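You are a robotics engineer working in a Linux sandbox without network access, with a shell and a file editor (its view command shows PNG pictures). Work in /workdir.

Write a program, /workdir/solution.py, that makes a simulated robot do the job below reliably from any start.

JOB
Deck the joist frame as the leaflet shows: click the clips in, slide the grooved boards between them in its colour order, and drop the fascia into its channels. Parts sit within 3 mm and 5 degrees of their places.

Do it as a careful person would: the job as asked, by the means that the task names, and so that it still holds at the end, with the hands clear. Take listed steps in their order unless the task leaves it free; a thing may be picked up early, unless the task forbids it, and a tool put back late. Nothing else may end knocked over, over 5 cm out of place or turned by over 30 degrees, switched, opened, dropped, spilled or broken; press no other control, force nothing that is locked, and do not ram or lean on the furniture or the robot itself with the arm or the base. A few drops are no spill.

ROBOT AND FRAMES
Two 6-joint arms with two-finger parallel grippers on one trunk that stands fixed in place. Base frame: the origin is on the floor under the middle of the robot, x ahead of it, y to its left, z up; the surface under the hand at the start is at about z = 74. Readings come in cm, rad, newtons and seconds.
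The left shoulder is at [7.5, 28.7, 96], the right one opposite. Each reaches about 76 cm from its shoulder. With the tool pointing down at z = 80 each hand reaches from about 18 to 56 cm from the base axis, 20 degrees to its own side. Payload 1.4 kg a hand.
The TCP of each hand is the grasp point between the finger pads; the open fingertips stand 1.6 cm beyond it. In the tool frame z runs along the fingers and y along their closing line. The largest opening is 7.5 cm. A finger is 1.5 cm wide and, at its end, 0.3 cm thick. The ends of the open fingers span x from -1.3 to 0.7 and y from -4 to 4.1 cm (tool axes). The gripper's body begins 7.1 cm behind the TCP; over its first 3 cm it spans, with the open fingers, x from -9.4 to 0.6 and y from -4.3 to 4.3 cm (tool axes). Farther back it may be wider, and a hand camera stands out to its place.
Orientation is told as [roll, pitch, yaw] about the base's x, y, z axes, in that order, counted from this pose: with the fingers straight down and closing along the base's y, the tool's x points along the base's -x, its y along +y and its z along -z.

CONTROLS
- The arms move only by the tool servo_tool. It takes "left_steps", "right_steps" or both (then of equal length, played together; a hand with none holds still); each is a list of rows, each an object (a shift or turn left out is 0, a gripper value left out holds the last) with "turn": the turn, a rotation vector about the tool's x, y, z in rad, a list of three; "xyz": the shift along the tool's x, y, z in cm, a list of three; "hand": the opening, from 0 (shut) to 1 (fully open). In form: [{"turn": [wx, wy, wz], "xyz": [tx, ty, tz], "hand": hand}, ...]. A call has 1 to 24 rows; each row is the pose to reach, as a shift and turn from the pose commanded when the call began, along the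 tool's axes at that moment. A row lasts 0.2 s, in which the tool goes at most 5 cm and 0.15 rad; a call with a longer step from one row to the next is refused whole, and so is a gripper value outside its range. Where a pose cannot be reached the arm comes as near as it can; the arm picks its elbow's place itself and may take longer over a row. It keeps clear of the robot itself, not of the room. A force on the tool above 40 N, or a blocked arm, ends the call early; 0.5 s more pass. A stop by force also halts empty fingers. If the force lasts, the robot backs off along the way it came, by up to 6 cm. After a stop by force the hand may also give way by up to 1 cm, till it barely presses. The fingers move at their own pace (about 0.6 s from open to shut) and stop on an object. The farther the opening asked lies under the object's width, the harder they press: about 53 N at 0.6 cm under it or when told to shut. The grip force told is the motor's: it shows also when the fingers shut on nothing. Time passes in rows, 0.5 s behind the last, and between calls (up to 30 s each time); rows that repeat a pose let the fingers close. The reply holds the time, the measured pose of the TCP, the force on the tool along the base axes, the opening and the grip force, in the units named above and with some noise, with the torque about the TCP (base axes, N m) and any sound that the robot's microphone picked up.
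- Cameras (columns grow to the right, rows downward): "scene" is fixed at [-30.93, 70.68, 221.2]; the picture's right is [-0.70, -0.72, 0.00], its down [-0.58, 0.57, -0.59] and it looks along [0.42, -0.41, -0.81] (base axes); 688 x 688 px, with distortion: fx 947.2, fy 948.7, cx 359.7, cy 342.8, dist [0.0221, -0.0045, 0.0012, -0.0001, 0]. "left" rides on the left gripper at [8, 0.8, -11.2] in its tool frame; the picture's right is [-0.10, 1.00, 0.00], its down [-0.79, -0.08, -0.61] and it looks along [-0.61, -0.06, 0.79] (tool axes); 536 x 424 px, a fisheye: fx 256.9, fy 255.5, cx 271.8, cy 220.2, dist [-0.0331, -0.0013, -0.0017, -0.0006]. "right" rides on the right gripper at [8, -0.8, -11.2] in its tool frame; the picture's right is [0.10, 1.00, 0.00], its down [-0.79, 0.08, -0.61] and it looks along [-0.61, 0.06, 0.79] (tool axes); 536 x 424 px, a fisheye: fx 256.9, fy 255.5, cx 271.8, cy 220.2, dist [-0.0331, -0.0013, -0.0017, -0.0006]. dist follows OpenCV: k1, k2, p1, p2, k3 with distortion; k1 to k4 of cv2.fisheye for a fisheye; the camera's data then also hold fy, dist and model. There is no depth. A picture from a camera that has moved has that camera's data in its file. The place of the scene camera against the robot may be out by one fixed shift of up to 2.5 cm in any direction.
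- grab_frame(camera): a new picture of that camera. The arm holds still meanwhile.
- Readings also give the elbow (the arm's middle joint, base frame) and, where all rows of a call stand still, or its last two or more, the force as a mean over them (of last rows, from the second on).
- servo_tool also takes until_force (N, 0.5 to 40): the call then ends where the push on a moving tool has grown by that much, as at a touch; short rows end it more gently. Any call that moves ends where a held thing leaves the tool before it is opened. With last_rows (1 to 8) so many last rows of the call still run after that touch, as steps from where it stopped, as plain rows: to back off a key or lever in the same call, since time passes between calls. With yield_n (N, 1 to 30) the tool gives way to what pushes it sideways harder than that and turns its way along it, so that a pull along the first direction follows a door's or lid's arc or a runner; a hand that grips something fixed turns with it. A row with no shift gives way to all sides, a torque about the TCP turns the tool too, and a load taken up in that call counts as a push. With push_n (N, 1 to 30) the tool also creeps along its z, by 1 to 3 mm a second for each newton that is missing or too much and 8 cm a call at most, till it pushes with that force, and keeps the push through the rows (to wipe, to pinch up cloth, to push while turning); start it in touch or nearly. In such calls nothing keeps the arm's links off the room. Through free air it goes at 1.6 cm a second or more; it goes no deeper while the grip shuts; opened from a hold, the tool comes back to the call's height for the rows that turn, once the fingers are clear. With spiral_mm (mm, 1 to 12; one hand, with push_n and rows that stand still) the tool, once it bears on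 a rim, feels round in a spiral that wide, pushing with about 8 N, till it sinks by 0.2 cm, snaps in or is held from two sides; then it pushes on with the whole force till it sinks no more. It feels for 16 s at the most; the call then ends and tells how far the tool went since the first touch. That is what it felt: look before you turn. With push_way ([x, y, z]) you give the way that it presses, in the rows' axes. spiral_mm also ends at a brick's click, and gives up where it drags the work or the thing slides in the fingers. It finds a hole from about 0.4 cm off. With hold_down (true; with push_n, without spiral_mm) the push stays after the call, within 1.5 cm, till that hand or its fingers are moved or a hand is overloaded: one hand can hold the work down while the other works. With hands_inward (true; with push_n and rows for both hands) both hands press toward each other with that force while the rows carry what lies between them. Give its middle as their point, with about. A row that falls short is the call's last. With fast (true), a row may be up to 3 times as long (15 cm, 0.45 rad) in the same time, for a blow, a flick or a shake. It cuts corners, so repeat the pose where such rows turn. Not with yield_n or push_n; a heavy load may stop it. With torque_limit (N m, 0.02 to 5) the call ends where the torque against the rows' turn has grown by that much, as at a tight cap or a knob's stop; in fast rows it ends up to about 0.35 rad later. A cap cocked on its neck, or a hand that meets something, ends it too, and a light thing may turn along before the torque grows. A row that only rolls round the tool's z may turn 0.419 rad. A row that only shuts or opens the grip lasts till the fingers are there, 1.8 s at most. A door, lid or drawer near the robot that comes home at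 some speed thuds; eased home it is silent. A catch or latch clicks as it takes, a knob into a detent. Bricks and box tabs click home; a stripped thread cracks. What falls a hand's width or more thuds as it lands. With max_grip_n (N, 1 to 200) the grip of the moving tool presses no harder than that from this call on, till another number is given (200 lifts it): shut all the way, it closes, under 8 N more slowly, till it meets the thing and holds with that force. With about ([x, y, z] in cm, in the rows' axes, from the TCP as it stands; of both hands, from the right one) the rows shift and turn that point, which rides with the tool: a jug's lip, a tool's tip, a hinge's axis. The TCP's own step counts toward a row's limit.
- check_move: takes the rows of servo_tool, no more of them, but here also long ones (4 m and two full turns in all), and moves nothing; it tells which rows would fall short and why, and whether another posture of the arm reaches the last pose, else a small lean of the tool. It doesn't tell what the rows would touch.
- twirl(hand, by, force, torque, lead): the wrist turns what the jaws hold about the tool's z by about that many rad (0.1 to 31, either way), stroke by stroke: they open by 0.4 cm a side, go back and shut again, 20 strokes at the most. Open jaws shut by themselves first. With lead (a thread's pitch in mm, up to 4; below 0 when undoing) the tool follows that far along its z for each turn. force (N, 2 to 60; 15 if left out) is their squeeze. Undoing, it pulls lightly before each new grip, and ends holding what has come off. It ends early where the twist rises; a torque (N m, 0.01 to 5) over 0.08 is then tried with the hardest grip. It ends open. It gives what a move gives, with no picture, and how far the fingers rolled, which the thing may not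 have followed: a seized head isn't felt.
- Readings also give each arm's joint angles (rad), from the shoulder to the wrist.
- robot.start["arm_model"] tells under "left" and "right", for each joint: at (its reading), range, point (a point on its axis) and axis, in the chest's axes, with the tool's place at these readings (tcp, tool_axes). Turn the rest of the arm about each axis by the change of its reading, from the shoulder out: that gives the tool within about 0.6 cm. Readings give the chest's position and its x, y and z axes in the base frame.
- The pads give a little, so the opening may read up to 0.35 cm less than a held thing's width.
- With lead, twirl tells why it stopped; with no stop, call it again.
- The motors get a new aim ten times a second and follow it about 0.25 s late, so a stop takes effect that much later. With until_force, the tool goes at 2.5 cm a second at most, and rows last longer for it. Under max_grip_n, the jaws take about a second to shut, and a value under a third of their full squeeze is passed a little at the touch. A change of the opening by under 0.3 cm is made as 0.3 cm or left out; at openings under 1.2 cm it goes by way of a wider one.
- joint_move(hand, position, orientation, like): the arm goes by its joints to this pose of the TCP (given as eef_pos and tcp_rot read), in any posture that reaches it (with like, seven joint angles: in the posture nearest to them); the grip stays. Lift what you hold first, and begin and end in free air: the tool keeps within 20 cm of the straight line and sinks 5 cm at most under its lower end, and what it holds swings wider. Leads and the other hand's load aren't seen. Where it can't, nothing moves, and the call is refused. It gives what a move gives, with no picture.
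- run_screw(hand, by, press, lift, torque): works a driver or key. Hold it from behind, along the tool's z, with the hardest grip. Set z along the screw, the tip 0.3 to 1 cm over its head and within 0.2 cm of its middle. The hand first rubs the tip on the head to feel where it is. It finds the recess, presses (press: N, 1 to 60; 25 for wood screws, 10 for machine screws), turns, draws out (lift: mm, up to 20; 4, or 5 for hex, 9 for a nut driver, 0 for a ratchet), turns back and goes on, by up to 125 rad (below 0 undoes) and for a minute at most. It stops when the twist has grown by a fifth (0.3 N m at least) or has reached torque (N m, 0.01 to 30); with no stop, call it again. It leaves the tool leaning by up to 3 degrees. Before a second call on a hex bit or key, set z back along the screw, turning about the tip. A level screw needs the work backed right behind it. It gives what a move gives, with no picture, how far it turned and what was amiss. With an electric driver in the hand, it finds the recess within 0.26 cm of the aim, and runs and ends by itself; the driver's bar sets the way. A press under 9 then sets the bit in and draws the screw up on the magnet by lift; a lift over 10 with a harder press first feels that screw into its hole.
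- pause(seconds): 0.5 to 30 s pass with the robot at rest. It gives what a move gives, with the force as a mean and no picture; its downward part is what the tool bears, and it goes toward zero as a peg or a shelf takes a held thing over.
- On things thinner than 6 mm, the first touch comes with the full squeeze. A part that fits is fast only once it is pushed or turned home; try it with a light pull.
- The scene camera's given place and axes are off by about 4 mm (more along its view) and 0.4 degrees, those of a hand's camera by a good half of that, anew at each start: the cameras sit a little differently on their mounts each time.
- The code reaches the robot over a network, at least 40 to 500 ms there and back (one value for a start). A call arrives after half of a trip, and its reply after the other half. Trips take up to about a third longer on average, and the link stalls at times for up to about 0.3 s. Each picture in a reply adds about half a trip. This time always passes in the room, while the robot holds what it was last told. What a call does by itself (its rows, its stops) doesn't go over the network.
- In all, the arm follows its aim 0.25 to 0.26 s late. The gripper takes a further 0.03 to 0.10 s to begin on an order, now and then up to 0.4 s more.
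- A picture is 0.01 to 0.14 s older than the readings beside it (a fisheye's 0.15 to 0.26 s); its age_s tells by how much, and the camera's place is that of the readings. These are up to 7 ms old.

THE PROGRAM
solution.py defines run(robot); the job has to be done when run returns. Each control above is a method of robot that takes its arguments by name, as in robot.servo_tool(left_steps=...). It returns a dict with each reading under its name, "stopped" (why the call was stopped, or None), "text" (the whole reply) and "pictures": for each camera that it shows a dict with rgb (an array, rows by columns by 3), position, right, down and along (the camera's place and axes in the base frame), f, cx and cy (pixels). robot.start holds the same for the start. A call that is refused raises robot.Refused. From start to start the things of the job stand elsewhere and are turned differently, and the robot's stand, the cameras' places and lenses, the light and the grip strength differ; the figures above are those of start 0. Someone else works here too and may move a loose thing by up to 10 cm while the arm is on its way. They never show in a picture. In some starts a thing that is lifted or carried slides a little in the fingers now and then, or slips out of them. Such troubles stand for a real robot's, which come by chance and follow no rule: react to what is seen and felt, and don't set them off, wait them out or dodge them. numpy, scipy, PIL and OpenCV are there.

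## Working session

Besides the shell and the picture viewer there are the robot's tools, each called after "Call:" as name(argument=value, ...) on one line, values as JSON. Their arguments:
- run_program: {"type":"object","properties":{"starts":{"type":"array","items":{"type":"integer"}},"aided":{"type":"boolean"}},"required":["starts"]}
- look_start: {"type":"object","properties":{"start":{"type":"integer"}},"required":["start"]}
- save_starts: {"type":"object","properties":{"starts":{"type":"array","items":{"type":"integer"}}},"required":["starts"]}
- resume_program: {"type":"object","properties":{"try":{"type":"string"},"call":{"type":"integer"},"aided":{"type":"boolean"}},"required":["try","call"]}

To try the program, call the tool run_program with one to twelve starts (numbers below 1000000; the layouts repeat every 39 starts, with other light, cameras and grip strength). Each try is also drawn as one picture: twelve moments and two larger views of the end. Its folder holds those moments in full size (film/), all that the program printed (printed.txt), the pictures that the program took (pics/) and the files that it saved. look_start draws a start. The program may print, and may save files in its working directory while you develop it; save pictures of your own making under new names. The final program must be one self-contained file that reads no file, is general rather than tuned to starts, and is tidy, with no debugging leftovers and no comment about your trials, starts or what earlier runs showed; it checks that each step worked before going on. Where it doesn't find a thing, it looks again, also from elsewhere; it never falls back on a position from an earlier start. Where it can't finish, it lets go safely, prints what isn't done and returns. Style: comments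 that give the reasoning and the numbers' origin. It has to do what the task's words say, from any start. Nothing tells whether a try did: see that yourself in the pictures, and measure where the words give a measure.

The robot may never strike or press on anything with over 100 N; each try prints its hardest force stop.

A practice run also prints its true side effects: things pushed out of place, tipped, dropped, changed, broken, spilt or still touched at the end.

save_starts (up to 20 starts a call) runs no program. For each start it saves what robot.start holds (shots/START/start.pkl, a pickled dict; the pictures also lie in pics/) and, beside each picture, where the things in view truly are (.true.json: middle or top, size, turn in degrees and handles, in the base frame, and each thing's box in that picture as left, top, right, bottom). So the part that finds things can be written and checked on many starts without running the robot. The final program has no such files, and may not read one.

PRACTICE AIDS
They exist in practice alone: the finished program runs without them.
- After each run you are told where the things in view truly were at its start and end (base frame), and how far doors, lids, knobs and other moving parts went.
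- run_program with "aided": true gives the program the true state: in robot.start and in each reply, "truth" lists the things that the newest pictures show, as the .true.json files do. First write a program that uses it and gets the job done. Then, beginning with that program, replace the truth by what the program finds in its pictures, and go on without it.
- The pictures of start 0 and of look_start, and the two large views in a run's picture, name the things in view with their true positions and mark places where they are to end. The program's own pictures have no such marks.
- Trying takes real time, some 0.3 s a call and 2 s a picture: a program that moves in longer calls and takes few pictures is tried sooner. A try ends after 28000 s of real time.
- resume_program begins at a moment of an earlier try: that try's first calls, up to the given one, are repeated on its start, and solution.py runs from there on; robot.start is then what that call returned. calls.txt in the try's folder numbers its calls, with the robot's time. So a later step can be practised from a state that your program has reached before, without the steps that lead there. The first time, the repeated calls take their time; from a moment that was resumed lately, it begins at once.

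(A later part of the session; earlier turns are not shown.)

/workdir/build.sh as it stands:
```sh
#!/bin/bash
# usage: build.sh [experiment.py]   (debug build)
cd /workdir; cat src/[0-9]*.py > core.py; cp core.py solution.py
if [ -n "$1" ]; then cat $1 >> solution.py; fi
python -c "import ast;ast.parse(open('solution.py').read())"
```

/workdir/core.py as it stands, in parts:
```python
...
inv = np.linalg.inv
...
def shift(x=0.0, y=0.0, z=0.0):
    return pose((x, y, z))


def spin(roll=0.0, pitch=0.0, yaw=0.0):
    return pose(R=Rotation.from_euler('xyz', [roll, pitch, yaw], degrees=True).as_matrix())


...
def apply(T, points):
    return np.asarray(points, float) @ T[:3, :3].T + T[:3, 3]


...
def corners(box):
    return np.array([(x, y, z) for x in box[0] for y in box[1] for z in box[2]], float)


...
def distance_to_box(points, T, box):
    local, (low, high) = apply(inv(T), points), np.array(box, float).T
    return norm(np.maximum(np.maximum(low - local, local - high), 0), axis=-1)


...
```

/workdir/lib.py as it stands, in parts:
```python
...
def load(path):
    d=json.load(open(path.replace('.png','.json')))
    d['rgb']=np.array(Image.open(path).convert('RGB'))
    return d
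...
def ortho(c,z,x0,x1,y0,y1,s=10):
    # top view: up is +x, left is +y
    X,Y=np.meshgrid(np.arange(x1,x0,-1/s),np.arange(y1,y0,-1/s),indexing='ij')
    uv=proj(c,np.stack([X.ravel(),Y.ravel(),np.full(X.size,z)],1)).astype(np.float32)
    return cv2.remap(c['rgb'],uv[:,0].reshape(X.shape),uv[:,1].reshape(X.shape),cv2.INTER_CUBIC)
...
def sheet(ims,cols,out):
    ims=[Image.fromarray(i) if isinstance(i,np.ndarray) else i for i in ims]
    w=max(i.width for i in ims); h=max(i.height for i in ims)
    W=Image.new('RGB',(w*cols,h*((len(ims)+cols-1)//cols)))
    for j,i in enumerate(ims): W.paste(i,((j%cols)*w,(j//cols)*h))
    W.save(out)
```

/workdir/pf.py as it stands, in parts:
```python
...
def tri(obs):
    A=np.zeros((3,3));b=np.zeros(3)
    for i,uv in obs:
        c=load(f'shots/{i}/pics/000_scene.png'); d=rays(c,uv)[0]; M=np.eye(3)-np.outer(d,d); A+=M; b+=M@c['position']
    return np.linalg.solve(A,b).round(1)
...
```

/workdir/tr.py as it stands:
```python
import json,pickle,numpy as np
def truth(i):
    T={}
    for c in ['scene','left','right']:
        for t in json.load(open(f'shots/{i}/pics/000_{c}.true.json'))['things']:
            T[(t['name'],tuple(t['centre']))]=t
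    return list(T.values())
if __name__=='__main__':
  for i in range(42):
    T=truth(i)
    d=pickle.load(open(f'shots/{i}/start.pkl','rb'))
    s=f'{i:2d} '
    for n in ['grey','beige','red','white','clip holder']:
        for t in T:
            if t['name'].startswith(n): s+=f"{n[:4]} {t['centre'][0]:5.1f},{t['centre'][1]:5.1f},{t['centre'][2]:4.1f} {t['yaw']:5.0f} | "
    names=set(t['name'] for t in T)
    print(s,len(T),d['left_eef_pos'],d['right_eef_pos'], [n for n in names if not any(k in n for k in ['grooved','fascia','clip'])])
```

View /workdir/runs/011_start4/film.png

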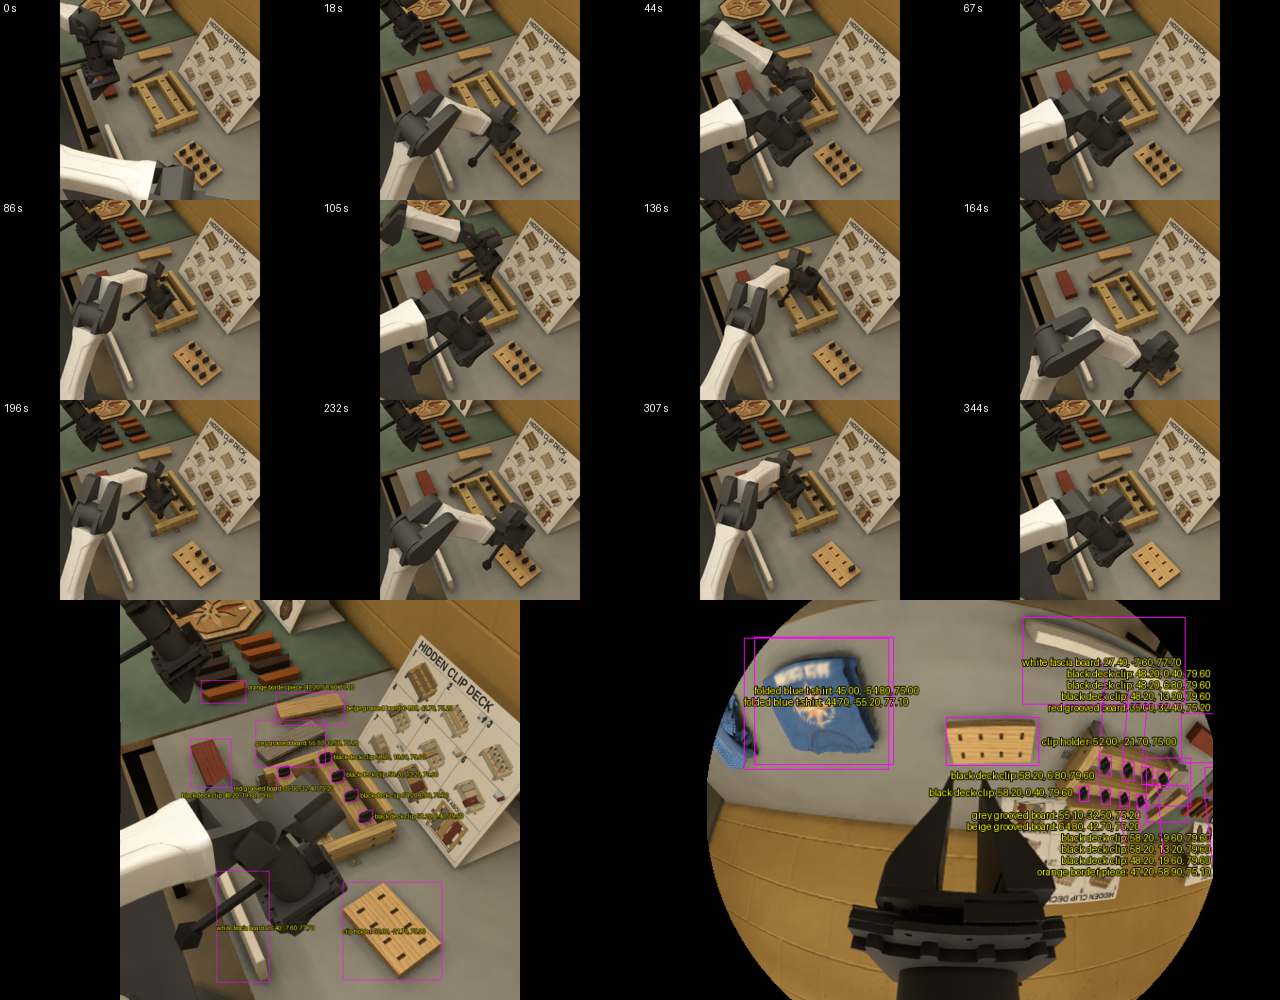

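```bash
cd /workdir && python tr.py | cut -c1-150; python -c "
import pickle
f=pickle.load(open('fpos.pkl','rb')); print(type(f)); print(f if not isinstance(f,dict) else {k:v for k,v in list(f.items())[:45]})" | cut -c1-1500
```

```text
 0 grey  67.3, 26.1,75.2   -98 | beig  59.8, 37.0,75.2   -91 | red  35.6, 23.7,75.2    30 | whit  32.8,-18.6,77.7  -101 | clip  44.7,-23.8,75.0   -84 
 1 grey  54.5, 26.0,75.2   -96 | beig  67.2, 35.1,75.2   -98 | red  34.0, 25.9,75.2   -14 | whit  33.8,-10.9,77.7   -68 | clip  52.0,-19.5,75.0   -98 
 2 grey  52.5, 23.2,75.2   -91 | beig  56.6, 33.4,75.2   -80 | red  30.3, 19.3,75.2  -166 | whit  28.1,-19.4,77.7   -83 | clip  42.8,-30.3,75.0   -78 
 3 grey  47.0, 27.7,75.2   -82 | beig  51.9, 38.5,75.2   -93 | red  25.1, 28.2,75.2   -22 | whit  23.6,-23.0,77.7   -80 | clip  36.0,-19.0,75.0   -86 
 4 grey  55.1, 32.5,75.2   -78 | beig  64.8, 42.7,75.2   -98 | red  35.0, 32.4,75.2    -1 | whit  27.4, -7.6,77.7   -90 |  14 [25.88, 8.51, 99.02] [25
 5 grey  46.1, 33.2,75.2   -94 | beig  55.3, 44.5,75.2   -87 | red  26.1, 31.7,75.2    -4 | whit  25.0, -5.4,77.7   -88 | clip  40.6,-17.8,75.0  -130 
 6 grey  45.6, 21.7,75.2   -78 | beig  56.4, 31.6,75.2   -92 | red  26.8, 21.3,75.2   -25 | whit  28.1,-26.2,77.7  -101 | clip  47.0,-30.5,75.0   -76 
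 7 grey  64.2, 30.3,75.2   -96 | beig  53.3, 44.6,75.2    33 | red  32.0, 35.9,75.2     8 | whit  36.0, -9.5,77.7   -85 | clip  50.9,-20.6,75.0   -95 
 8 grey  60.9, 27.0,75.2   -79 | beig  57.9, 39.8,75.2   -91 | red  38.9, 31.4,75.2   139 | whit  35.5,-16.6,77.7  -109 | clip  48.0,-24.0,75.0   -88 
 9 grey  49.5, 36.5,75.2   -71 | beig  49.6, 50.0,75.2   -93 | red  29.5, 42.3,75.2   -18 | whit  29.9, -3.2,77.7  -103 | clip  47.4,-15.8,75.0   -61 
10 grey  63.1, 26.1,75.2   -89 | beig  64.3, 37.9,75.2   -87 | red  42.8, 31.8,75.2   172 | whit  35.0,-22.7,77.7   -86 | clip  50.6,-23.2,75.0   -71 
11 grey  63.3, 19.1,75.2   -89 | beig  62.1, 28.2,75.2   -77 | red  40.1, 16.9,75.2    21 | whit  38.4,-32.1,77.7   -67 |  14 [27.1, 2.52, 98.99] [20.
12 grey  68.7, 27.1,75.2   -94 | beig  59.2, 36.4,75.2   -79 | red  34.8, 27.7,75.2   -10 | whit  40.2,-30.4,77.7  -111 | clip  53.1,-27.0,75.0   -92 
13 grey  50.6, 25.6,75.2   -83 | beig  59.9, 35.3,75.2    99 | red  29.4, 20.9,75.2    29 | whit  28.3,-20.7,77.7   -98 | clip  43.8,-21.2,75.0  -127 
14 grey  45.2, 26.1,75.2   -90 | beig  57.8, 35.4,75.2  -102 | red  27.1, 19.8,75.2    11 | whit  20.4,-14.8,77.7   -87 | clip  41.2,-20.5,75.0  -104 
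15 grey  52.3, 16.8,75.2   -98 | beig  52.1, 29.4,75.2   -89 | red  25.5, 16.5,75.2   -30 | whit  20.8,-22.6,77.7  -100 | clip  38.4,-32.5,75.0   -63 
16 grey  65.9, 17.6,75.2   -80 | beig  57.1, 28.8,75.2   -91 | red  36.0, 13.6,75.2   161 | whit  32.4,-34.8,77.7   -88 | clip  46.8,-33.3,75.0   -56 
17 grey  62.7, 22.9,75.2   -88 | beig  62.8, 33.9,75.2   -85 | red  42.9, 29.1,75.2    22 | whit  28.6,-23.3,77.7   -95 | clip  49.2,-25.9,75.0   -97 
18 grey  55.5, 20.1,75.2   -81 | beig  64.0, 32.7,75.2    82 | red  34.6, 24.2,75.2   -25 | whit  29.5,-27.8,77.7   -91 |  14 [27.14, 4.01, 99.02] [21
19 grey  56.6, 25.5,75.2   -94 | beig  56.0, 36.5,75.2  -108 | red  38.2, 28.1,75.2    22 | whit  43.2,-25.7,77.7   -98 |  14 [26.47, 6.46, 99.05] [23
20 grey  45.9, 26.6,75.2   -93 | beig  45.3, 35.7,75.2   -91 | red  25.7, 22.2,75.2    13 | whit  24.2,-18.5,77.7   -92 | clip  35.7,-21.7,75.0   -99 
21 grey  56.7, 18.4,75.2   -86 | beig  61.2, 28.3,75.2   -83 | red  31.5, 12.5,75.2    18 | whit  34.9,-20.6,77.7   -62 | clip  52.2,-36.0,75.0  -116 
22 grey  44.4, 20.9,75.2   -96 | beig  43.7, 30.4,75.2   -89 | red  22.4, 25.3,75.2     7 | whit  26.7,-27.6,77.7  -122 | clip  46.1,-31.7,75.0   -86 
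23 grey  44.9, 27.2,75.2   -87 | beig  43.7, 39.5,75.2   -89 | red  29.2, 21.3,75.2     3 | whit  23.9,-27.3,77.7  -110 | clip  38.4,-22.5,75.0   -68 
24 grey  50.3, 20.7,75.2   -87 | beig  55.5, 32.1,75.2  -114 | red  30.2, 28.8,75.2     3 | whit  26.3,-20.9,77.7  -107 | clip  38.5,-26.7,75.0   -93 
25 grey  61.4, 23.9,75.2   -89 | beig  55.1, 34.8,75.2   -87 | red  41.1, 27.0,75.2     7 | whit  35.8,-16.3,77.7   -85 | clip  52.0,-30.1,75.0   -79 
26 grey  55.2, 37.1,75.2   -82 | beig  58.4, 49.8,75.2   -94 | red  33.6, 31.2,75.2   -10 | whit  27.7, -5.3,77.7   -71 | clip  42.0,-11.5,75.0   -98 
27 grey  58.7, 26.5,75.2   -94 | beig  60.8, 36.7,75.2    91 | red  38.5, 34.7,75.2   -37 | whit  36.8,-16.2,77.7   -95 | clip  52.1,-21.8,75.0  -110 
28 grey  49.0, 15.6,75.2   -85 | beig  56.5, 29.8,75.2   -87 | red  29.0, 17.9,75.2    16 | whit  28.8,-30.0,77.7   -83 | clip  50.5,-33.7,75.0  -111 
29 grey  47.7, 32.5,75.2   -89 | beig  48.0, 42.7,75.2  -101 | red  23.8, 26.0,75.2   -15 | whit  24.8,-14.0,77.7  -103 | clip  42.2,-16.7,75.0   -67 
30 grey  46.2, 31.5,75.2   -97 | beig  50.8, 41.1,75.2   -93 | red  32.9, 37.4,75.2     0 | whit  23.6,-16.8,77.7   -82 | clip  39.2,-17.8,75.0   -74 
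31 grey  48.4, 31.8,75.2  -101 | beig  49.3, 42.2,75.2   -96 | red  28.5, 37.9,75.2    17 | whit  26.3, -8.3,77.7   -60 | clip  49.1,-18.7,75.0  -105 
32 grey  61.5, 20.8,75.2   -95 | beig  67.4, 31.0,75.2  -103 | red  37.5, 27.1,75.2   -62 | whit  30.6,-24.2,77.7   -86 | clip  45.9,-29.3,75.0   -74 
33 grey  59.1, 25.7,75.2   -81 | beig  59.4, 37.6,75.2   103 | red  37.5, 22.5,75.2    99 | whit  33.8,-17.6,77.7   -75 | clip  49.2,-22.4,75.0  -109 
34 grey  51.4, 32.9,75.2   -87 | beig  62.9, 42.4,75.2   -78 | red  29.2, 39.0,75.2    24 | whit  26.5, -7.3,77.7   -91 | clip  42.2,-21.4,75.0  -104 
35 grey  50.6, 21.6,75.2   -95 | beig  54.9, 31.9,75.2  -105 | red  22.8, 16.4,75.2     9 | whit  27.3,-25.6,77.7   -90 | clip  39.4,-31.8,75.0   -74 
36 grey  45.7, 17.4,75.2   -88 | beig  51.2, 27.6,75.2  -109 | red  30.0, 21.3,75.2   -10 | whit  24.9,-25.5,77.7   -61 | clip  42.2,-34.9,75.0  -105 
37 grey  50.7, 38.4,75.2   -87 | beig  50.1, 49.0,75.2   -89 | red  32.1, 39.4,75.2  -136 | whit  29.0,-14.9,77.7   -98 | clip  48.4,-10.3,75.0   -88 
38 grey  57.3, 21.1,75.2   -84 | beig  54.2, 30.2,75.2   -93 | red  34.9, 15.9,75.2     5 | whit  33.5,-17.7,77.7   -65 | clip  50.9,-28.2,75.0   -95 
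39 grey  67.3, 26.1,75.2   -98 | beig  59.8, 37.1,75.2   -91 | red  35.6, 23.8,75.2    30 | whit  32.8,-18.5,77.7  -101 | clip  44.7,-23.7,75.0   -83 
40 grey  54.5, 26.0,75.2   -96 | beig  67.2, 35.1,75.2   -98 | red  34.0, 25.9,75.2   -14 | whit  33.8,-10.9,77.7   -68 | clip  52.0,-19.5,75.0   -98 
41 grey  52.5, 23.2,75.2   -91 | beig  56.6, 33.4,75.2   -80 | red  30.3, 19.3,75.2  -166 | whit  28.1,-19.4,77.7   -83 | clip  42.8,-30.3,75.0   -78 
<class 'dict'>
{0: (np.float64(52.6), np.float64(2.6000000000000014)), 1: (np.float64(54.8), np.float64(4.799999999999997)), 2: (np.float64(49.2), np.float64(-0.6000000000000014)), 3: (np.float64(42.4), np.float64(11.8)), 4: (np.float64(53.8), np.float64(10.8)), 5: (np.float64(44.2), np.float64(3.0)), 6: (np.float64(41.8), np.float64(1.6000000000000014)), 7: (np.float64(52.4), np.float64(11.600000000000001)), 8: (np.float64(52.4), np.float64(3.0)), 9: (np.float64(47.8), np.float64(13.399999999999999)), 10: (np.float64(58.2), np.float64(3.6000000000000014)), 11: (np.float64(59.0), np.float64(-4.399999999999999)), 12: (np.float64(52.6), np.float64(2.6000000000000014)), 13: (np.float64(50.2), np.float64(-13.799999999999997)), 14: (np.float64(46.4), np.float64(6.799999999999997)), 15: (np.float64(44.0), np.float64(3.3999999999999986)), 16: (np.float64(54.2), np.float64(-4.600000000000001)), 17: (np.float64(54.2), np.float64(-0.3999999999999986)), 18: (np.float64(54.4), np.float64(0.20000000000000284)), 19: (np.float64(52.6), np.float64(4.799999999999997)), 20: (np.float64(43.2), np.float64(11.600000000000001)), 21: (np.float64(48.2), np.float64(-5.399999999999999)), 22: (np.float64(42.6), np.float64(-0.6000000000000014)), 23: (np.float64(42.0), np.float64(6.600000000000001)), 24: (np.float64(44.0), np.float64(1.7999999999999972)),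 25: (np.float64(54.8), np.float64(-1.0)), 26: (np.float64(47.8), np.float64(14.399999999999999)), 27: (np.float64(51.2), np.float64(-2.0)), 28: (np.float64(47.8), np.
```

```bash
cd /workdir && cat co3.py; cat shots/4/pics/000_scene.true.json | head -60; ls -la *.pkl; python - <<'E'
import pickle
d=pickle.load(open('co2.pkl','rb')); print(type(d), len(d)); print(list(d.items())[:2] if isinstance(d,dict) else d[:2])
E
```

```text
from co import *
import core
out=pickle.load(open('co2.pkl','rb')); W=pickle.load(open('white.pkl','rb'))
for i in range(39):
    if (i,'left') not in out: continue
    rb=StartRobot(i); s=f'{i:2d}'; room=Room(rb); room.frame=out[i,'left'][1]; V={}
    for h in room.hands[::-1]:
        quiet(h.calibrate); h.table_colour=W[i,h.side]; v=quiet(h.look); V[h.side]=quiet(h.look)
        quiet(room.spot,v,out[i,h.side][0],[t for t in room.loose if (t.size==BOARD)==(h is room.left)])
    for th in room.loose:
        side='left' if th.size[0]==17 else 'right'; cam=out[i,side][0]
        t=[t for t in truth(i) if th.name.split()[-1 if th.name[0]=='c' else 0] in t['name'] and 'fold' not in t['name']]
        if not t: s+=' |'+' '*20; continue
        t=t[0]; TT=shift(*t['centre'][:2],th.height)@spin(yaw=t['yaw']+(0 if th.name=='fascia' else 90))
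        vis=th.shape().outline(V[side],inv(cam)@TT)[2].mean()
        s+=f' |{th.name[:2]} v{vis:.1f} '+(f'e{norm((e:=inv(TT)@th.T)[:2,3]):4.1f} {(heading(e)+90)%180-90:3.0f}' if th.T is not None else '   --    ')
    print(s)
{"time_s": 0.0, "things": [{"name": "grey grooved board", "centre": [55.1, 32.5, 75.2], "size": [5.6, 17.0, 2.5], "yaw": -78.0, "tilt": 0, "foot_top_z": [74.0, 76.5], "box": [233, 206, 353, 287]}, {"name": "beige grooved board", "centre": [64.8, 42.7, 75.2], "size": [5.6, 17.0, 2.5], "yaw": -98.0, "tilt": 0, "foot_top_z": [74.0, 76.5], "box": [268, 159, 385, 215]}, {"name": "red grooved board", "centre": [35.0, 32.4, 75.2], "size": [5.6, 17.0, 2.5], "yaw": -1.0, "tilt": 0, "foot_top_z": [74.0, 76.5], "box": [125, 260, 199, 344]}, {"name": "white fascia board", "centre": [27.4, -7.6, 77.7], "size": [25.6, 1.6, 7.5], "yaw": -90.0, "tilt": 0, "foot_top_z": [74.0, 81.5], "box": [152, 426, 220, 550]}, {"name": "black deck clip", "centre": [49.3, -16.4, 76.6], "size": [1.9, 2.6, 3.7], "yaw": -79.0, "tilt": 0, "foot_top_z": [74.8, 78.4], "box": [409, 512, 435, 538]}, {"name": "black deck clip", "centre": [50.1, -20.2, 76.6], "size": [1.9, 2.6, 3.7], "yaw": -79.0, "tilt": 0, "foot_top_z": [74.8, 78.4], "box": [431, 537, 457, 563]}, {"name": "black deck clip", "centre": [50.8, -23.9, 76.6], "size": [1.9, 2.6, 3.7], "yaw": -79.0, "tilt": 0, "foot_top_z": [74.8, 78.4], "box": [454, 563, 481, 589]}, {"name": "black deck clip", "centre": [51.6, -27.6, 76.6], "size": [1.9, 2.6, 3.7], "yaw": -79.0, "tilt": 0, "foot_top_z": [74.8, 78.4], "box": [479, 590, 506, 616]}, {"name": "black deck clip", "centre": [54.2, -15.5, 76.6], "size": [1.9, 2.6, 3.7], "yaw": -79.0, "tilt": 0, "foot_top_z": [74.8, 78.4], "box": [444, 488, 469, 513]}, {"name": "black deck clip", "centre":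 [55.0, -19.2, 76.6], "size": [1.9, 2.6, 3.7], "yaw": -79.0, "tilt": 0, "foot_top_z": [74.8, 78.4], "box": [467, 512, 492, 538]}, {"name": "black deck clip", "centre": [55.7, -22.9, 76.6], "size": [1.9, 2.6, 3.7], "yaw": -79.0, "tilt": 0, "foot_top_z": [74.8, 78.4], "box": [490, 537, 516, 563]}, {"name": "black deck clip", "centre": [56.5, -26.6, 76.6], "size": [1.9, 2.6, 3.7], "yaw": -79.0, "tilt": 0, "foot_top_z": [74.8, 78.4], "box": [515, 563, 541, 590]}, {"name": "folded blue t-shirt", "centre": [44.7, -55.2, 77.1], "size": [21.5, 24.4, 2.1], "yaw": -89.0, "tilt": 0, "foot_top_z": [75.9, 78.3]}, {"name": "folded blue t-shirt", "centre": [45.0, -54.8, 75.0], "size": [21.5, 24.4, 2.1], "yaw": -91.0, "tilt": 0, "foot_top_z": [73.8, 76.2]}]}-rw-r--r-- 1 agent agent 24149180 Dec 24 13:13 ba.pkl
-rw-r--r-- 1 agent agent    27474 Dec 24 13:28 co.pkl
-rw-r--r-- 1 agent agent    16132 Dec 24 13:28 co2.pkl
-rw-r--r-- 1 agent agent     1740 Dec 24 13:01 fpos.pkl
-rw-r--r-- 1 agent agent     3205 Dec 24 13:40 white.pkl
<class 'dict'> 64
[((0, 'left'), (array([[ 1.55352403e-01,  7.61413449e-01,  6.29376827e-01,
         1.84268920e+01],
       [ 9.86285048e-01, -8.35984873e-02, -1.42313373e-01,
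         9.11523254e+00],
       [-5.57443659e-02,  6.42853679e-01, -7.63957927e-01,
         1.09361823e+02],
       [ 0.00000000e+00,  0.00000000e+00,  0.00000000e+00,
         1.00000000e+00]]), array([[ 9.99207875e-01,  3.97947652e-02,  0.00000000e+00,
         5.35300068e+01],
       [-3.97947652e-02,  9.99207875e-01, -0.00000000e+00,
         4.44964454e+00],
       [-0.00000000e+00,  0.00000000e+00,  1.00000000e+00,
         7.90000000e+01],
       [ 0.00000000e+00,  0.00000000e+00,  0.00000000e+00,
         1.00000000e+00]]))), ((0, 'right'), (array([[-7.79882857e-03,  8.08178816e-01,  5.88885540e-01,
         2.14053764e+01],
       [ 9.99918460e-01,  1.22578478e-02, -3.58022076e-03,
        -1.70221188e+01],
       [-1.01119279e-02,  5.88809601e-01, -8.08208514e-01,
         1.12948203e+02],
       [ 0.00000000e+00,  0.00000000e+00,  0.00000000e+00,
         1.00000000e+00]]), array([[ 9.99207875e-01,  3.97947652e-02,  0.00000000e+00,
         5.35300068e+01],
       [-3.97947652e-02,  9.99207875e-01, -0.00000000e+00,
         4.44964454e+00],
       [-0.00000000e+00,  0.00000000e+00,  1.00000000e+00,
         7.90000000e+01],
       [ 0.00000000e+00,  0.00000000e+00,  0.00000000e+00,
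         1.00000000e+00]])))]
```

```bash
cd /workdir && ./build.sh && cat co.py | head -30; cat > lay.py <<'E'
from core import *
from tr import truth
import json
out=pickle.load(open('co2.pkl','rb')); fp=pickle.load(open('fpos.pkl','rb'))
def frame_of(i):
    x,y=(out[i,'left'][1][:2,3] if (i,'left') in out else fp[i])
    return shift(round((x-43.3)/5)*5+43.3,round(y/5)*5,79),(i,'left') in out,(x,y)
def things(i):
    D={}
    for t in truth(i):
        for k in ('grey groo','beige groo','red groo','white fas','clip hol'):
            if t['name'].startswith(k): D[k.split()[0]]=shift(*t['centre'][:2],t['foot_top_z'][1])@spin(yaw=t['yaw']+(0 if k[0]=='w' else 90))
    return D
if __name__=='__main__':
  for i in range(39):
    F,ok,xy=frame_of(i); D=things(i)
    pts=np.array([(x,y,0) for x in np.linspace(-12.8,12.8,60) for y in (-.8,.8)])
    P=apply(inv(F)@D['white'],pts)
    d=distance_to_box(P*(1,1,0),np.eye(4),((-25,-7),(-9.2,9.2),(-1,1))).min()
    d2=distance_to_box(P*(1,1,0),np.eye(4),((-38,-25),(-9.2,9.2),(-1,1))).min()
    print(i,F[:2,3],ok,np.array(xy),'fascia to lanes',round(d,1),round(d2,1), {k:(inv(F)@v)[:2,3].round(0).tolist() for k,v in D.items()})
E
python lay.py
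```

```text
from dv import *
import time,io,contextlib
from tr import truth
class StartRobot:
    def __init__(s,i): s.start=pickle.load(open(f'shots/{i}/start.pkl','rb'))
    def grab_frame(s,camera): return {'pictures':{camera:s.start['pictures'][camera]}}
def quiet(f,*a,**k):
    with contextlib.redirect_stdout(io.StringIO()): return f(*a,**k)
CELL=0.4
GRID=np.stack(np.meshgrid(np.arange(8,85,CELL),np.arange(-58,68,CELL),indexing='ij'),-1)
def top_view(view,camera,z,image):
    pts=np.dstack([GRID,np.full(GRID.shape[:2],z)])
    px=view.project(apply(inv(camera),pts)).astype(np.float32)
    return cv2.remap(image,px,None,cv2.INTER_LINEAR), cv2.remap(view.free,px,None,cv2.INTER_NEAREST)
def sweep(view,camera,z,shape,yaws,keep=3):
    top,free=top_view(view,camera,z,view.mix(shape.tint))
    top=cv2.GaussianBlur(top,(0,0),1.0)
    slope=np.dstack(np.gradient(top))/(np.abs(top)[...,None]+25)
    slope*=(cv2.erode(free,np.ones((3,3)))/(norm(slope,axis=2)+0.03))[...,None]
    slope=slope.astype(np.float32)
    flat=np.abs(shape.points[:,2])<0.01
    r=int(norm(shape.points,axis=1).max()/CELL)+2
    maps=[]
    for yaw in yaws:
        T=spin(yaw=yaw); k=np.zeros((2*r+1,2*r+1,2),np.float32)
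        ij=np.round(apply(T,shape.points[flat])[:,:2]/CELL).astype(int)+r
        np.add.at(k,tuple(ij.T),apply(T,shape.bright[flat])[:,:2]/flat.sum())
        maps.append(sum(cv2.filter2D(slope[...,c],-1,k[...,c],borderType=cv2.BORDER_CONSTANT) for c in (0,1)))
    best,which=np.max(maps,0),np.argmax(maps,0); out=[]
    for _ in range(keep):
0 [53.3  5. ] True [53.53  4.45] fascia to lanes 1.7 6.4 {'grey': [14.0, 21.0], 'beige': [6.0, 32.0], 'red': [-18.0, 19.0], 'white': [-20.0, -24.0], 'clip': [-9.0, -29.0]}
1 [53.3  5. ] True [53.33  4.82] fascia to lanes 0.0 0.0 {'grey': [1.0, 21.0], 'beige': [14.0, 30.0], 'red': [-19.0, 21.0], 'white': [-20.0, -16.0], 'clip': [-1.0, -24.0]}
2 [48.3  0. ] True [48.16  0.05] fascia to lanes 0.0 2.4 {'grey': [4.0, 23.0], 'beige': [8.0, 33.0], 'red': [-18.0, 19.0], 'white': [-20.0, -19.0], 'clip': [-6.0, -30.0]}
3 [43.3  5. ] True [43.31  5.32] fascia to lanes 6.1 6.7 {'grey': [4.0, 23.0], 'beige': [9.0, 34.0], 'red': [-18.0, 23.0], 'white': [-20.0, -28.0], 'clip': [-7.0, -24.0]}
4 [53.3 10. ] False [53.8 10.8] fascia to lanes 0.1 0.0 {'grey': [2.0, 22.0], 'beige': [12.0, 33.0], 'red': [-18.0, 22.0], 'white': [-26.0, -18.0]}
5 [43.3 10. ] True [43.12  9.66] fascia to lanes 0.0 5.5 {'grey': [3.0, 23.0], 'beige': [12.0, 34.0], 'red': [-17.0, 22.0], 'white': [-18.0, -15.0], 'clip': [-3.0, -28.0]}
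6 [43.3  0. ] True [43.37  0.04] fascia to lanes 4.3 12.2 {'grey': [2.0, 22.0], 'beige': [13.0, 32.0], 'red': [-16.0, 21.0], 'white': [-15.0, -26.0], 'clip': [4.0, -30.0]}
7 [53.3 10. ] True [53.09  9.58] fascia to lanes 0.0 5.8 {'grey': [11.0, 20.0], 'beige': [0.0, 35.0], 'red': [-21.0, 26.0], 'white': [-17.0, -20.0], 'clip': [-2.0, -31.0]}
8 [53.3  5. ] True [53.71  5.13] fascia to lanes 0.0 10.0 {'grey': [8.0, 22.0], 'beige': [5.0, 35.0], 'red': [-14.0, 26.0], 'white': [-18.0, -22.0], 'clip': [-5.0, -29.0]}
9 [48.3 15. ] True [47.9  14.07] fascia to lanes 0.0 7.7 {'grey': [1.0, 22.0], 'beige': [1.0, 35.0], 'red': [-19.0, 27.0], 'white': [-18.0, -18.0], 'clip': [-1.0, -31.0]}
10 [58.3  5. ] False [58.2  3.6] fascia to lanes 5.7 5.8 {'grey': [5.0, 21.0], 'beige': [6.0, 33.0], 'red': [-16.0, 27.0], 'white': [-23.0, -28.0], 'clip': [-8.0, -28.0]}
11 [58.3 -5. ] False [59.  -4.4] fascia to lanes 5.8 5.9 {'grey': [5.0, 24.0], 'beige': [4.0, 33.0], 'red': [-18.0, 22.0], 'white': [-20.0, -27.0]}
12 [53.3  5. ] False [52.6  2.6] fascia to lanes 14.0 21.0 {'grey': [15.0, 22.0], 'beige': [6.0, 31.0], 'red': [-18.0, 23.0], 'white': [-13.0, -35.0], 'clip': [-0.0, -32.0]}
13 [48.3  5. ] True [48.03  5.02] fascia to lanes 3.7 7.0 {'grey': [2.0, 21.0], 'beige': [12.0, 30.0], 'red': [-19.0, 16.0], 'white': [-20.0, -26.0], 'clip': [-4.0, -26.0]}
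14 [43.3  5. ] True [43.48  5.5 ] fascia to lanes 0.0 0.6 {'grey': [2.0, 21.0], 'beige': [14.0, 30.0], 'red': [-16.0, 15.0], 'white': [-23.0, -20.0], 'clip': [-2.0, -26.0]}
15 [43.3 -5. ] True [43.12 -4.99] fascia to lanes 0.0 3.1 {'grey': [9.0, 22.0], 'beige': [9.0, 34.0], 'red': [-18.0, 22.0], 'white': [-22.0, -18.0], 'clip': [-5.0, -28.0]}
16 [53.3 -5. ] True [53.3  -5.25] fascia to lanes 7.8 8.3 {'grey': [13.0, 23.0], 'beige': [4.0, 34.0], 'red': [-17.0, 19.0], 'white': [-21.0, -30.0], 'clip': [-6.0, -28.0]}
17 [53.3  0. ] True [53.6  -0.08] fascia to lanes 1.3 1.4 {'grey': [9.0, 23.0], 'beige': [10.0, 34.0], 'red': [-10.0, 29.0], 'white': [-25.0, -23.0], 'clip': [-4.0, -26.0]}
18 [53.3  0. ] True [52.89 -0.83] fascia to lanes 5.8 5.8 {'grey': [2.0, 20.0], 'beige': [11.0, 33.0], 'red': [-19.0, 24.0], 'white': [-24.0, -28.0]}
19 [53.3  5. ] False [52.6  4.8] fascia to lanes 8.7 18.1 {'grey': [3.0, 20.0], 'beige': [3.0, 32.0], 'red': [-15.0, 23.0], 'white': [-10.0, -31.0]}
20 [43.3  5. ] True [43.45  5.2 ] fascia to lanes 1.5 5.7 {'grey': [3.0, 22.0], 'beige': [2.0, 31.0], 'red': [-18.0, 17.0], 'white': [-19.0, -24.0], 'clip': [-8.0, -27.0]}
21 [48.3 -5. ] True [47.88 -5.36] fascia to lanes 0.0 4.9 {'grey': [8.0, 23.0], 'beige': [13.0, 33.0], 'red': [-17.0, 18.0], 'white': [-13.0, -16.0], 'clip': [4.0, -31.0]}
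22 [43.3  0. ] True [43.37 -0.05] fascia to lanes 7.1 16.1 {'grey': [1.0, 21.0], 'beige': [0.0, 30.0], 'red': [-21.0, 25.0], 'white': [-17.0, -28.0], 'clip': [3.0, -32.0]}
23 [43.3  5. ] True [42.4   4.71] fascia to lanes 10.8 14.2 {'grey': [2.0, 22.0], 'beige': [0.0, 34.0], 'red': [-14.0, 16.0], 'white': [-19.0, -32.0], 'clip': [-5.0, -28.0]}
24 [43.3  0. ] True [43.41  0.01] fascia to lanes 0.0 10.3 {'grey': [7.0, 21.0], 'beige': [12.0, 32.0], 'red': [-13.0, 29.0], 'white': [-17.0, -21.0], 'clip': [-5.0, -27.0]}
25 [53.3  0. ] True [53.33 -0.54] fascia to lanes 0.0 5.6 {'grey': [8.0, 24.0], 'beige': [2.0, 35.0], 'red': [-12.0, 27.0], 'white': [-18.0, -16.0], 'clip': [-1.0, -30.0]}
26 [48.3 15. ] True [48.16 14.89] fascia to lanes 0.0 0.0 {'grey': [7.0, 22.0], 'beige': [10.0, 35.0], 'red': [-15.0, 16.0], 'white': [-21.0, -20.0], 'clip': [-6.0, -26.0]}
27 [53.3  5. ] True [53.16  4.84] fascia to lanes 0.0 8.7 {'grey': [5.0, 22.0], 'beige': [8.0, 32.0], 'red': [-15.0, 30.0], 'white': [-16.0, -21.0], 'clip': [-1.0, -27.0]}
28 [48.3 -5. ] True [48.02 -5.85] fascia to lanes 3.0 4.5 {'grey': [1.0, 21.0], 'beige': [8.0, 35.0], 'red': [-19.0, 23.0], 'white': [-19.0, -25.0], 'clip': [2.0, -29.0]}
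29 [43.3 10. ] True [43.3   9.97] fascia to lanes 2.1 8.9 {'grey': [4.0, 22.0], 'beige': [5.0, 33.0], 'red': [-19.0, 16.0], 'white': [-18.0, -24.0], 'clip': [-1.0, -27.0]}
30 [43.3 10. ] True [43.03 10.14] fascia to lanes 4.8 5.7 {'grey': [3.0, 22.0], 'beige': [8.0, 31.0], 'red': [-10.0, 27.0], 'white': [-20.0, -27.0], 'clip': [-4.0, -28.0]}
31 [43.3 10. ] True [42.52  9.43] fascia to lanes 0.0 0.9 {'grey': [5.0, 22.0], 'beige': [6.0, 32.0], 'red': [-15.0, 28.0], 'white': [-17.0, -18.0], 'clip': [6.0, -29.0]}
32 [53.3  0. ] True [53.09 -0.08] fascia to lanes 2.2 2.4 {'grey': [8.0, 21.0], 'beige': [14.0, 31.0], 'red': [-16.0, 27.0], 'white': [-23.0, -24.0], 'clip': [-7.0, -29.0]}
33 [53.3  5. ] False [52.8  5.8] fascia to lanes 0.8 1.9 {'grey': [6.0, 21.0], 'beige': [6.0, 33.0], 'red': [-16.0, 18.0], 'white': [-20.0, -23.0], 'clip': [-4.0, -27.0]}
34 [48.3 10. ] True [48.19  9.56] fascia to lanes 0.0 2.5 {'grey': [3.0, 23.0], 'beige': [15.0, 32.0], 'red': [-19.0, 29.0], 'white': [-22.0, -17.0], 'clip': [-6.0, -31.0]}
35 [43.3  0. ] True [43.26  0.04] fascia to lanes 3.6 9.0 {'grey': [7.0, 22.0], 'beige': [12.0, 32.0], 'red': [-20.0, 16.0], 'white': [-16.0, -26.0], 'clip': [-4.0, -32.0]}
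36 [43.3 -5. ] True [43.35 -5.26] fascia to lanes 0.0 0.5 {'grey': [2.0, 22.0], 'beige': [8.0, 33.0], 'red': [-13.0, 26.0], 'white': [-18.0, -20.0], 'clip': [-1.0, -30.0]}
37 [43.3 15. ] True [43.31 14.93] fascia to lanes 7.9 14.1 {'grey': [7.0, 23.0], 'beige': [7.0, 34.0], 'red': [-11.0, 24.0], 'white': [-14.0, -30.0], 'clip': [5.0, -25.0]}
38 [33.3 20. ] False [35.2 17.8] fascia to lanes 16.8 25.7 {'grey': [24.0, 1.0], 'beige': [21.0, 10.0], 'red': [2.0, -4.0], 'white': [0.0, -38.0], 'clip': [18.0, -48.0]}
```

```bash
cd /workdir && cat > dis.py <<'E'
from lay import *
for i in range(39):
    F=frame_of(i)[0]; best={}
    for t in truth(i):
        if any(k in t['name'] for k in ['grooved','fascia','clip']): continue
        P=apply(shift(*t['centre'])@spin(yaw=t['yaw']),corners([(-s/2,s/2) for s in t['size']]))
        side=np.sign(t['centre'][1]); d=np.abs(P[:,1]).min() if (np.sign(P[:,1])==side).all() else 0
        if side not in best or d<best[side][0]: best[side]=(round(d),t['name'],t['centre'],round(P[:,2].max()))
    print(i,F[:2,3],list(best.values()))
E
mv dis.py distr.py; python distr.py
```

```text
0 [53.3  5. ] []
1 [53.3  5. ] [(49, 'folded blue t-shirt', [45.1, -59.8, 75.0], 76)]
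2 [48.3  0. ] [(54, 'folded blue t-shirt', [40.0, -64.8, 75.0], 76)]
3 [43.3  5. ] [(0, 'deck leaflet', [67.2, -4.3, 87.3], 101)]
4 [53.3 10. ] [(44, 'folded blue t-shirt', [45.0, -54.8, 75.0], 76)]
5 [43.3 10. ] [(0, 'deck leaflet', [70.0, -3.3, 87.3], 101)]
6 [43.3  0. ] [(54, 'folded blue t-shirt', [35.1, -64.8, 75.0], 76)]
7 [53.3 10. ] [(44, 'folded blue t-shirt', [45.1, -54.8, 75.0], 76)]
8 [53.3  5. ] [(49, 'folded blue t-shirt', [45.0, -59.8, 75.0], 76)]
9 [48.3 15. ] [(39, 'folded blue t-shirt', [40.0, -49.8, 75.0], 76)]
10 [58.3  5. ] [(49, 'folded blue t-shirt', [50.1, -59.8, 75.0], 76)]
11 [58.3 -5. ] [(59, 'folded blue t-shirt', [50.1, -69.8, 75.0], 76)]
12 [53.3  5. ] [(49, 'folded blue t-shirt', [45.0, -59.8, 75.0], 76)]
13 [48.3  5. ] [(49, 'folded blue t-shirt', [40.0, -59.8, 75.0], 76)]
14 [43.3  5. ] [(49, 'folded blue t-shirt', [35.1, -59.8, 75.0], 76)]
15 [43.3 -5. ] [(0, 'deck leaflet', [66.4, -14.4, 87.3], 101)]
16 [53.3 -5. ] []
17 [53.3  0. ] []
18 [53.3  0. ] [(54, 'folded blue t-shirt', [45.0, -64.8, 75.0], 76)]
19 [53.3  5. ] [(49, 'folded blue t-shirt', [45.1, -59.8, 75.0], 76)]
20 [43.3  5. ] [(49, 'folded blue t-shirt', [35.0, -59.8, 75.0], 76)]
21 [48.3 -5. ] [(59, 'folded blue t-shirt', [40.0, -69.8, 75.0], 76)]
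22 [43.3  0. ] []
23 [43.3  5. ] [(49, 'folded blue t-shirt', [35.0, -59.8, 75.0], 76)]
24 [43.3  0. ] []
25 [53.3  0. ] [(54, 'folded blue t-shirt', [45.1, -64.8, 75.0], 76)]
26 [48.3 15. ] [(39, 'folded blue t-shirt', [40.0, -49.8, 75.0], 76)]
27 [53.3  5. ] []
28 [48.3 -5. ] [(59, 'folded blue t-shirt', [40.0, -69.8, 75.0], 76)]
29 [43.3 10. ] [(0, 'deck leaflet', [67.1, 6.2, 87.3], 101)]
30 [43.3 10. ] []
31 [43.3 10. ] [(44, 'folded blue t-shirt', [35.0, -54.8, 75.0], 76)]
32 [53.3  0. ] [(54, 'folded blue t-shirt', [45.1, -64.8, 75.0], 76)]
33 [53.3  5. ] [(49, 'folded blue t-shirt', [45.0, -59.8, 75.0], 76)]
34 [48.3 10. ] [(44, 'folded blue t-shirt', [40.1, -54.8, 75.0], 76)]
35 [43.3  0. ] [(0, 'deck leaflet', [68.1, -8.9, 87.3], 101)]
36 [43.3 -5. ] [(0, 'deck leaflet', [66.1, -10.1, 87.3], 101)]
37 [43.3 15. ] [(39, 'folded blue t-shirt', [35.1, -49.8, 75.0], 76), (0, 'deck leaflet', [69.6, 6.2, 87.3], 101)]
38 [33.3 20. ] []
```

View /workdir/shots/14/pics/000_scene.png

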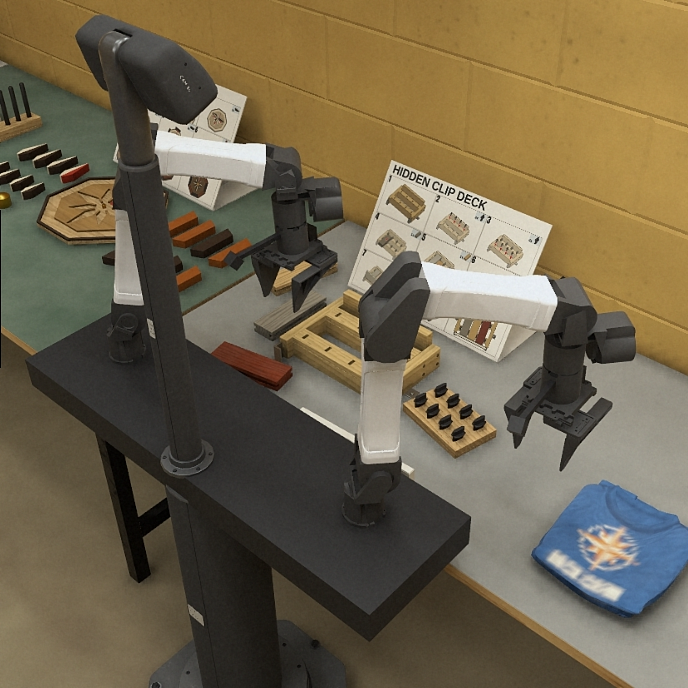

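```bash
cd /workdir && python - <<'E'
from lib import *
ims=[]
for i,(fx,fy) in ((4,(53.3,10)),(10,(58.3,5))):
    c=load(f'shots/{i}/pics/000_scene.png')
    o=ortho(c,74,fx-45,fx+30,fy-65,fy+55,5).copy()
    for x in range(-40,31,10):
        cv2.line(o,(0,(30-x)*5),(600,(30-x)*5),(0,255,255),1); cv2.putText(o,str(x),(2,(30-x)*5-2),0,.4,(255,255,0),1)
    for y in range(-60,51,10):
        cv2.line(o,((55-y)*5,0),((55-y)*5,8),(0,255,255),1); cv2.putText(o,str(y),((55-y)*5-8,20),0,.4,(255,255,0),1)
    ims.append(o)
sheet(ims,2,'v/a.png')
E
```

```text
(no output)
```

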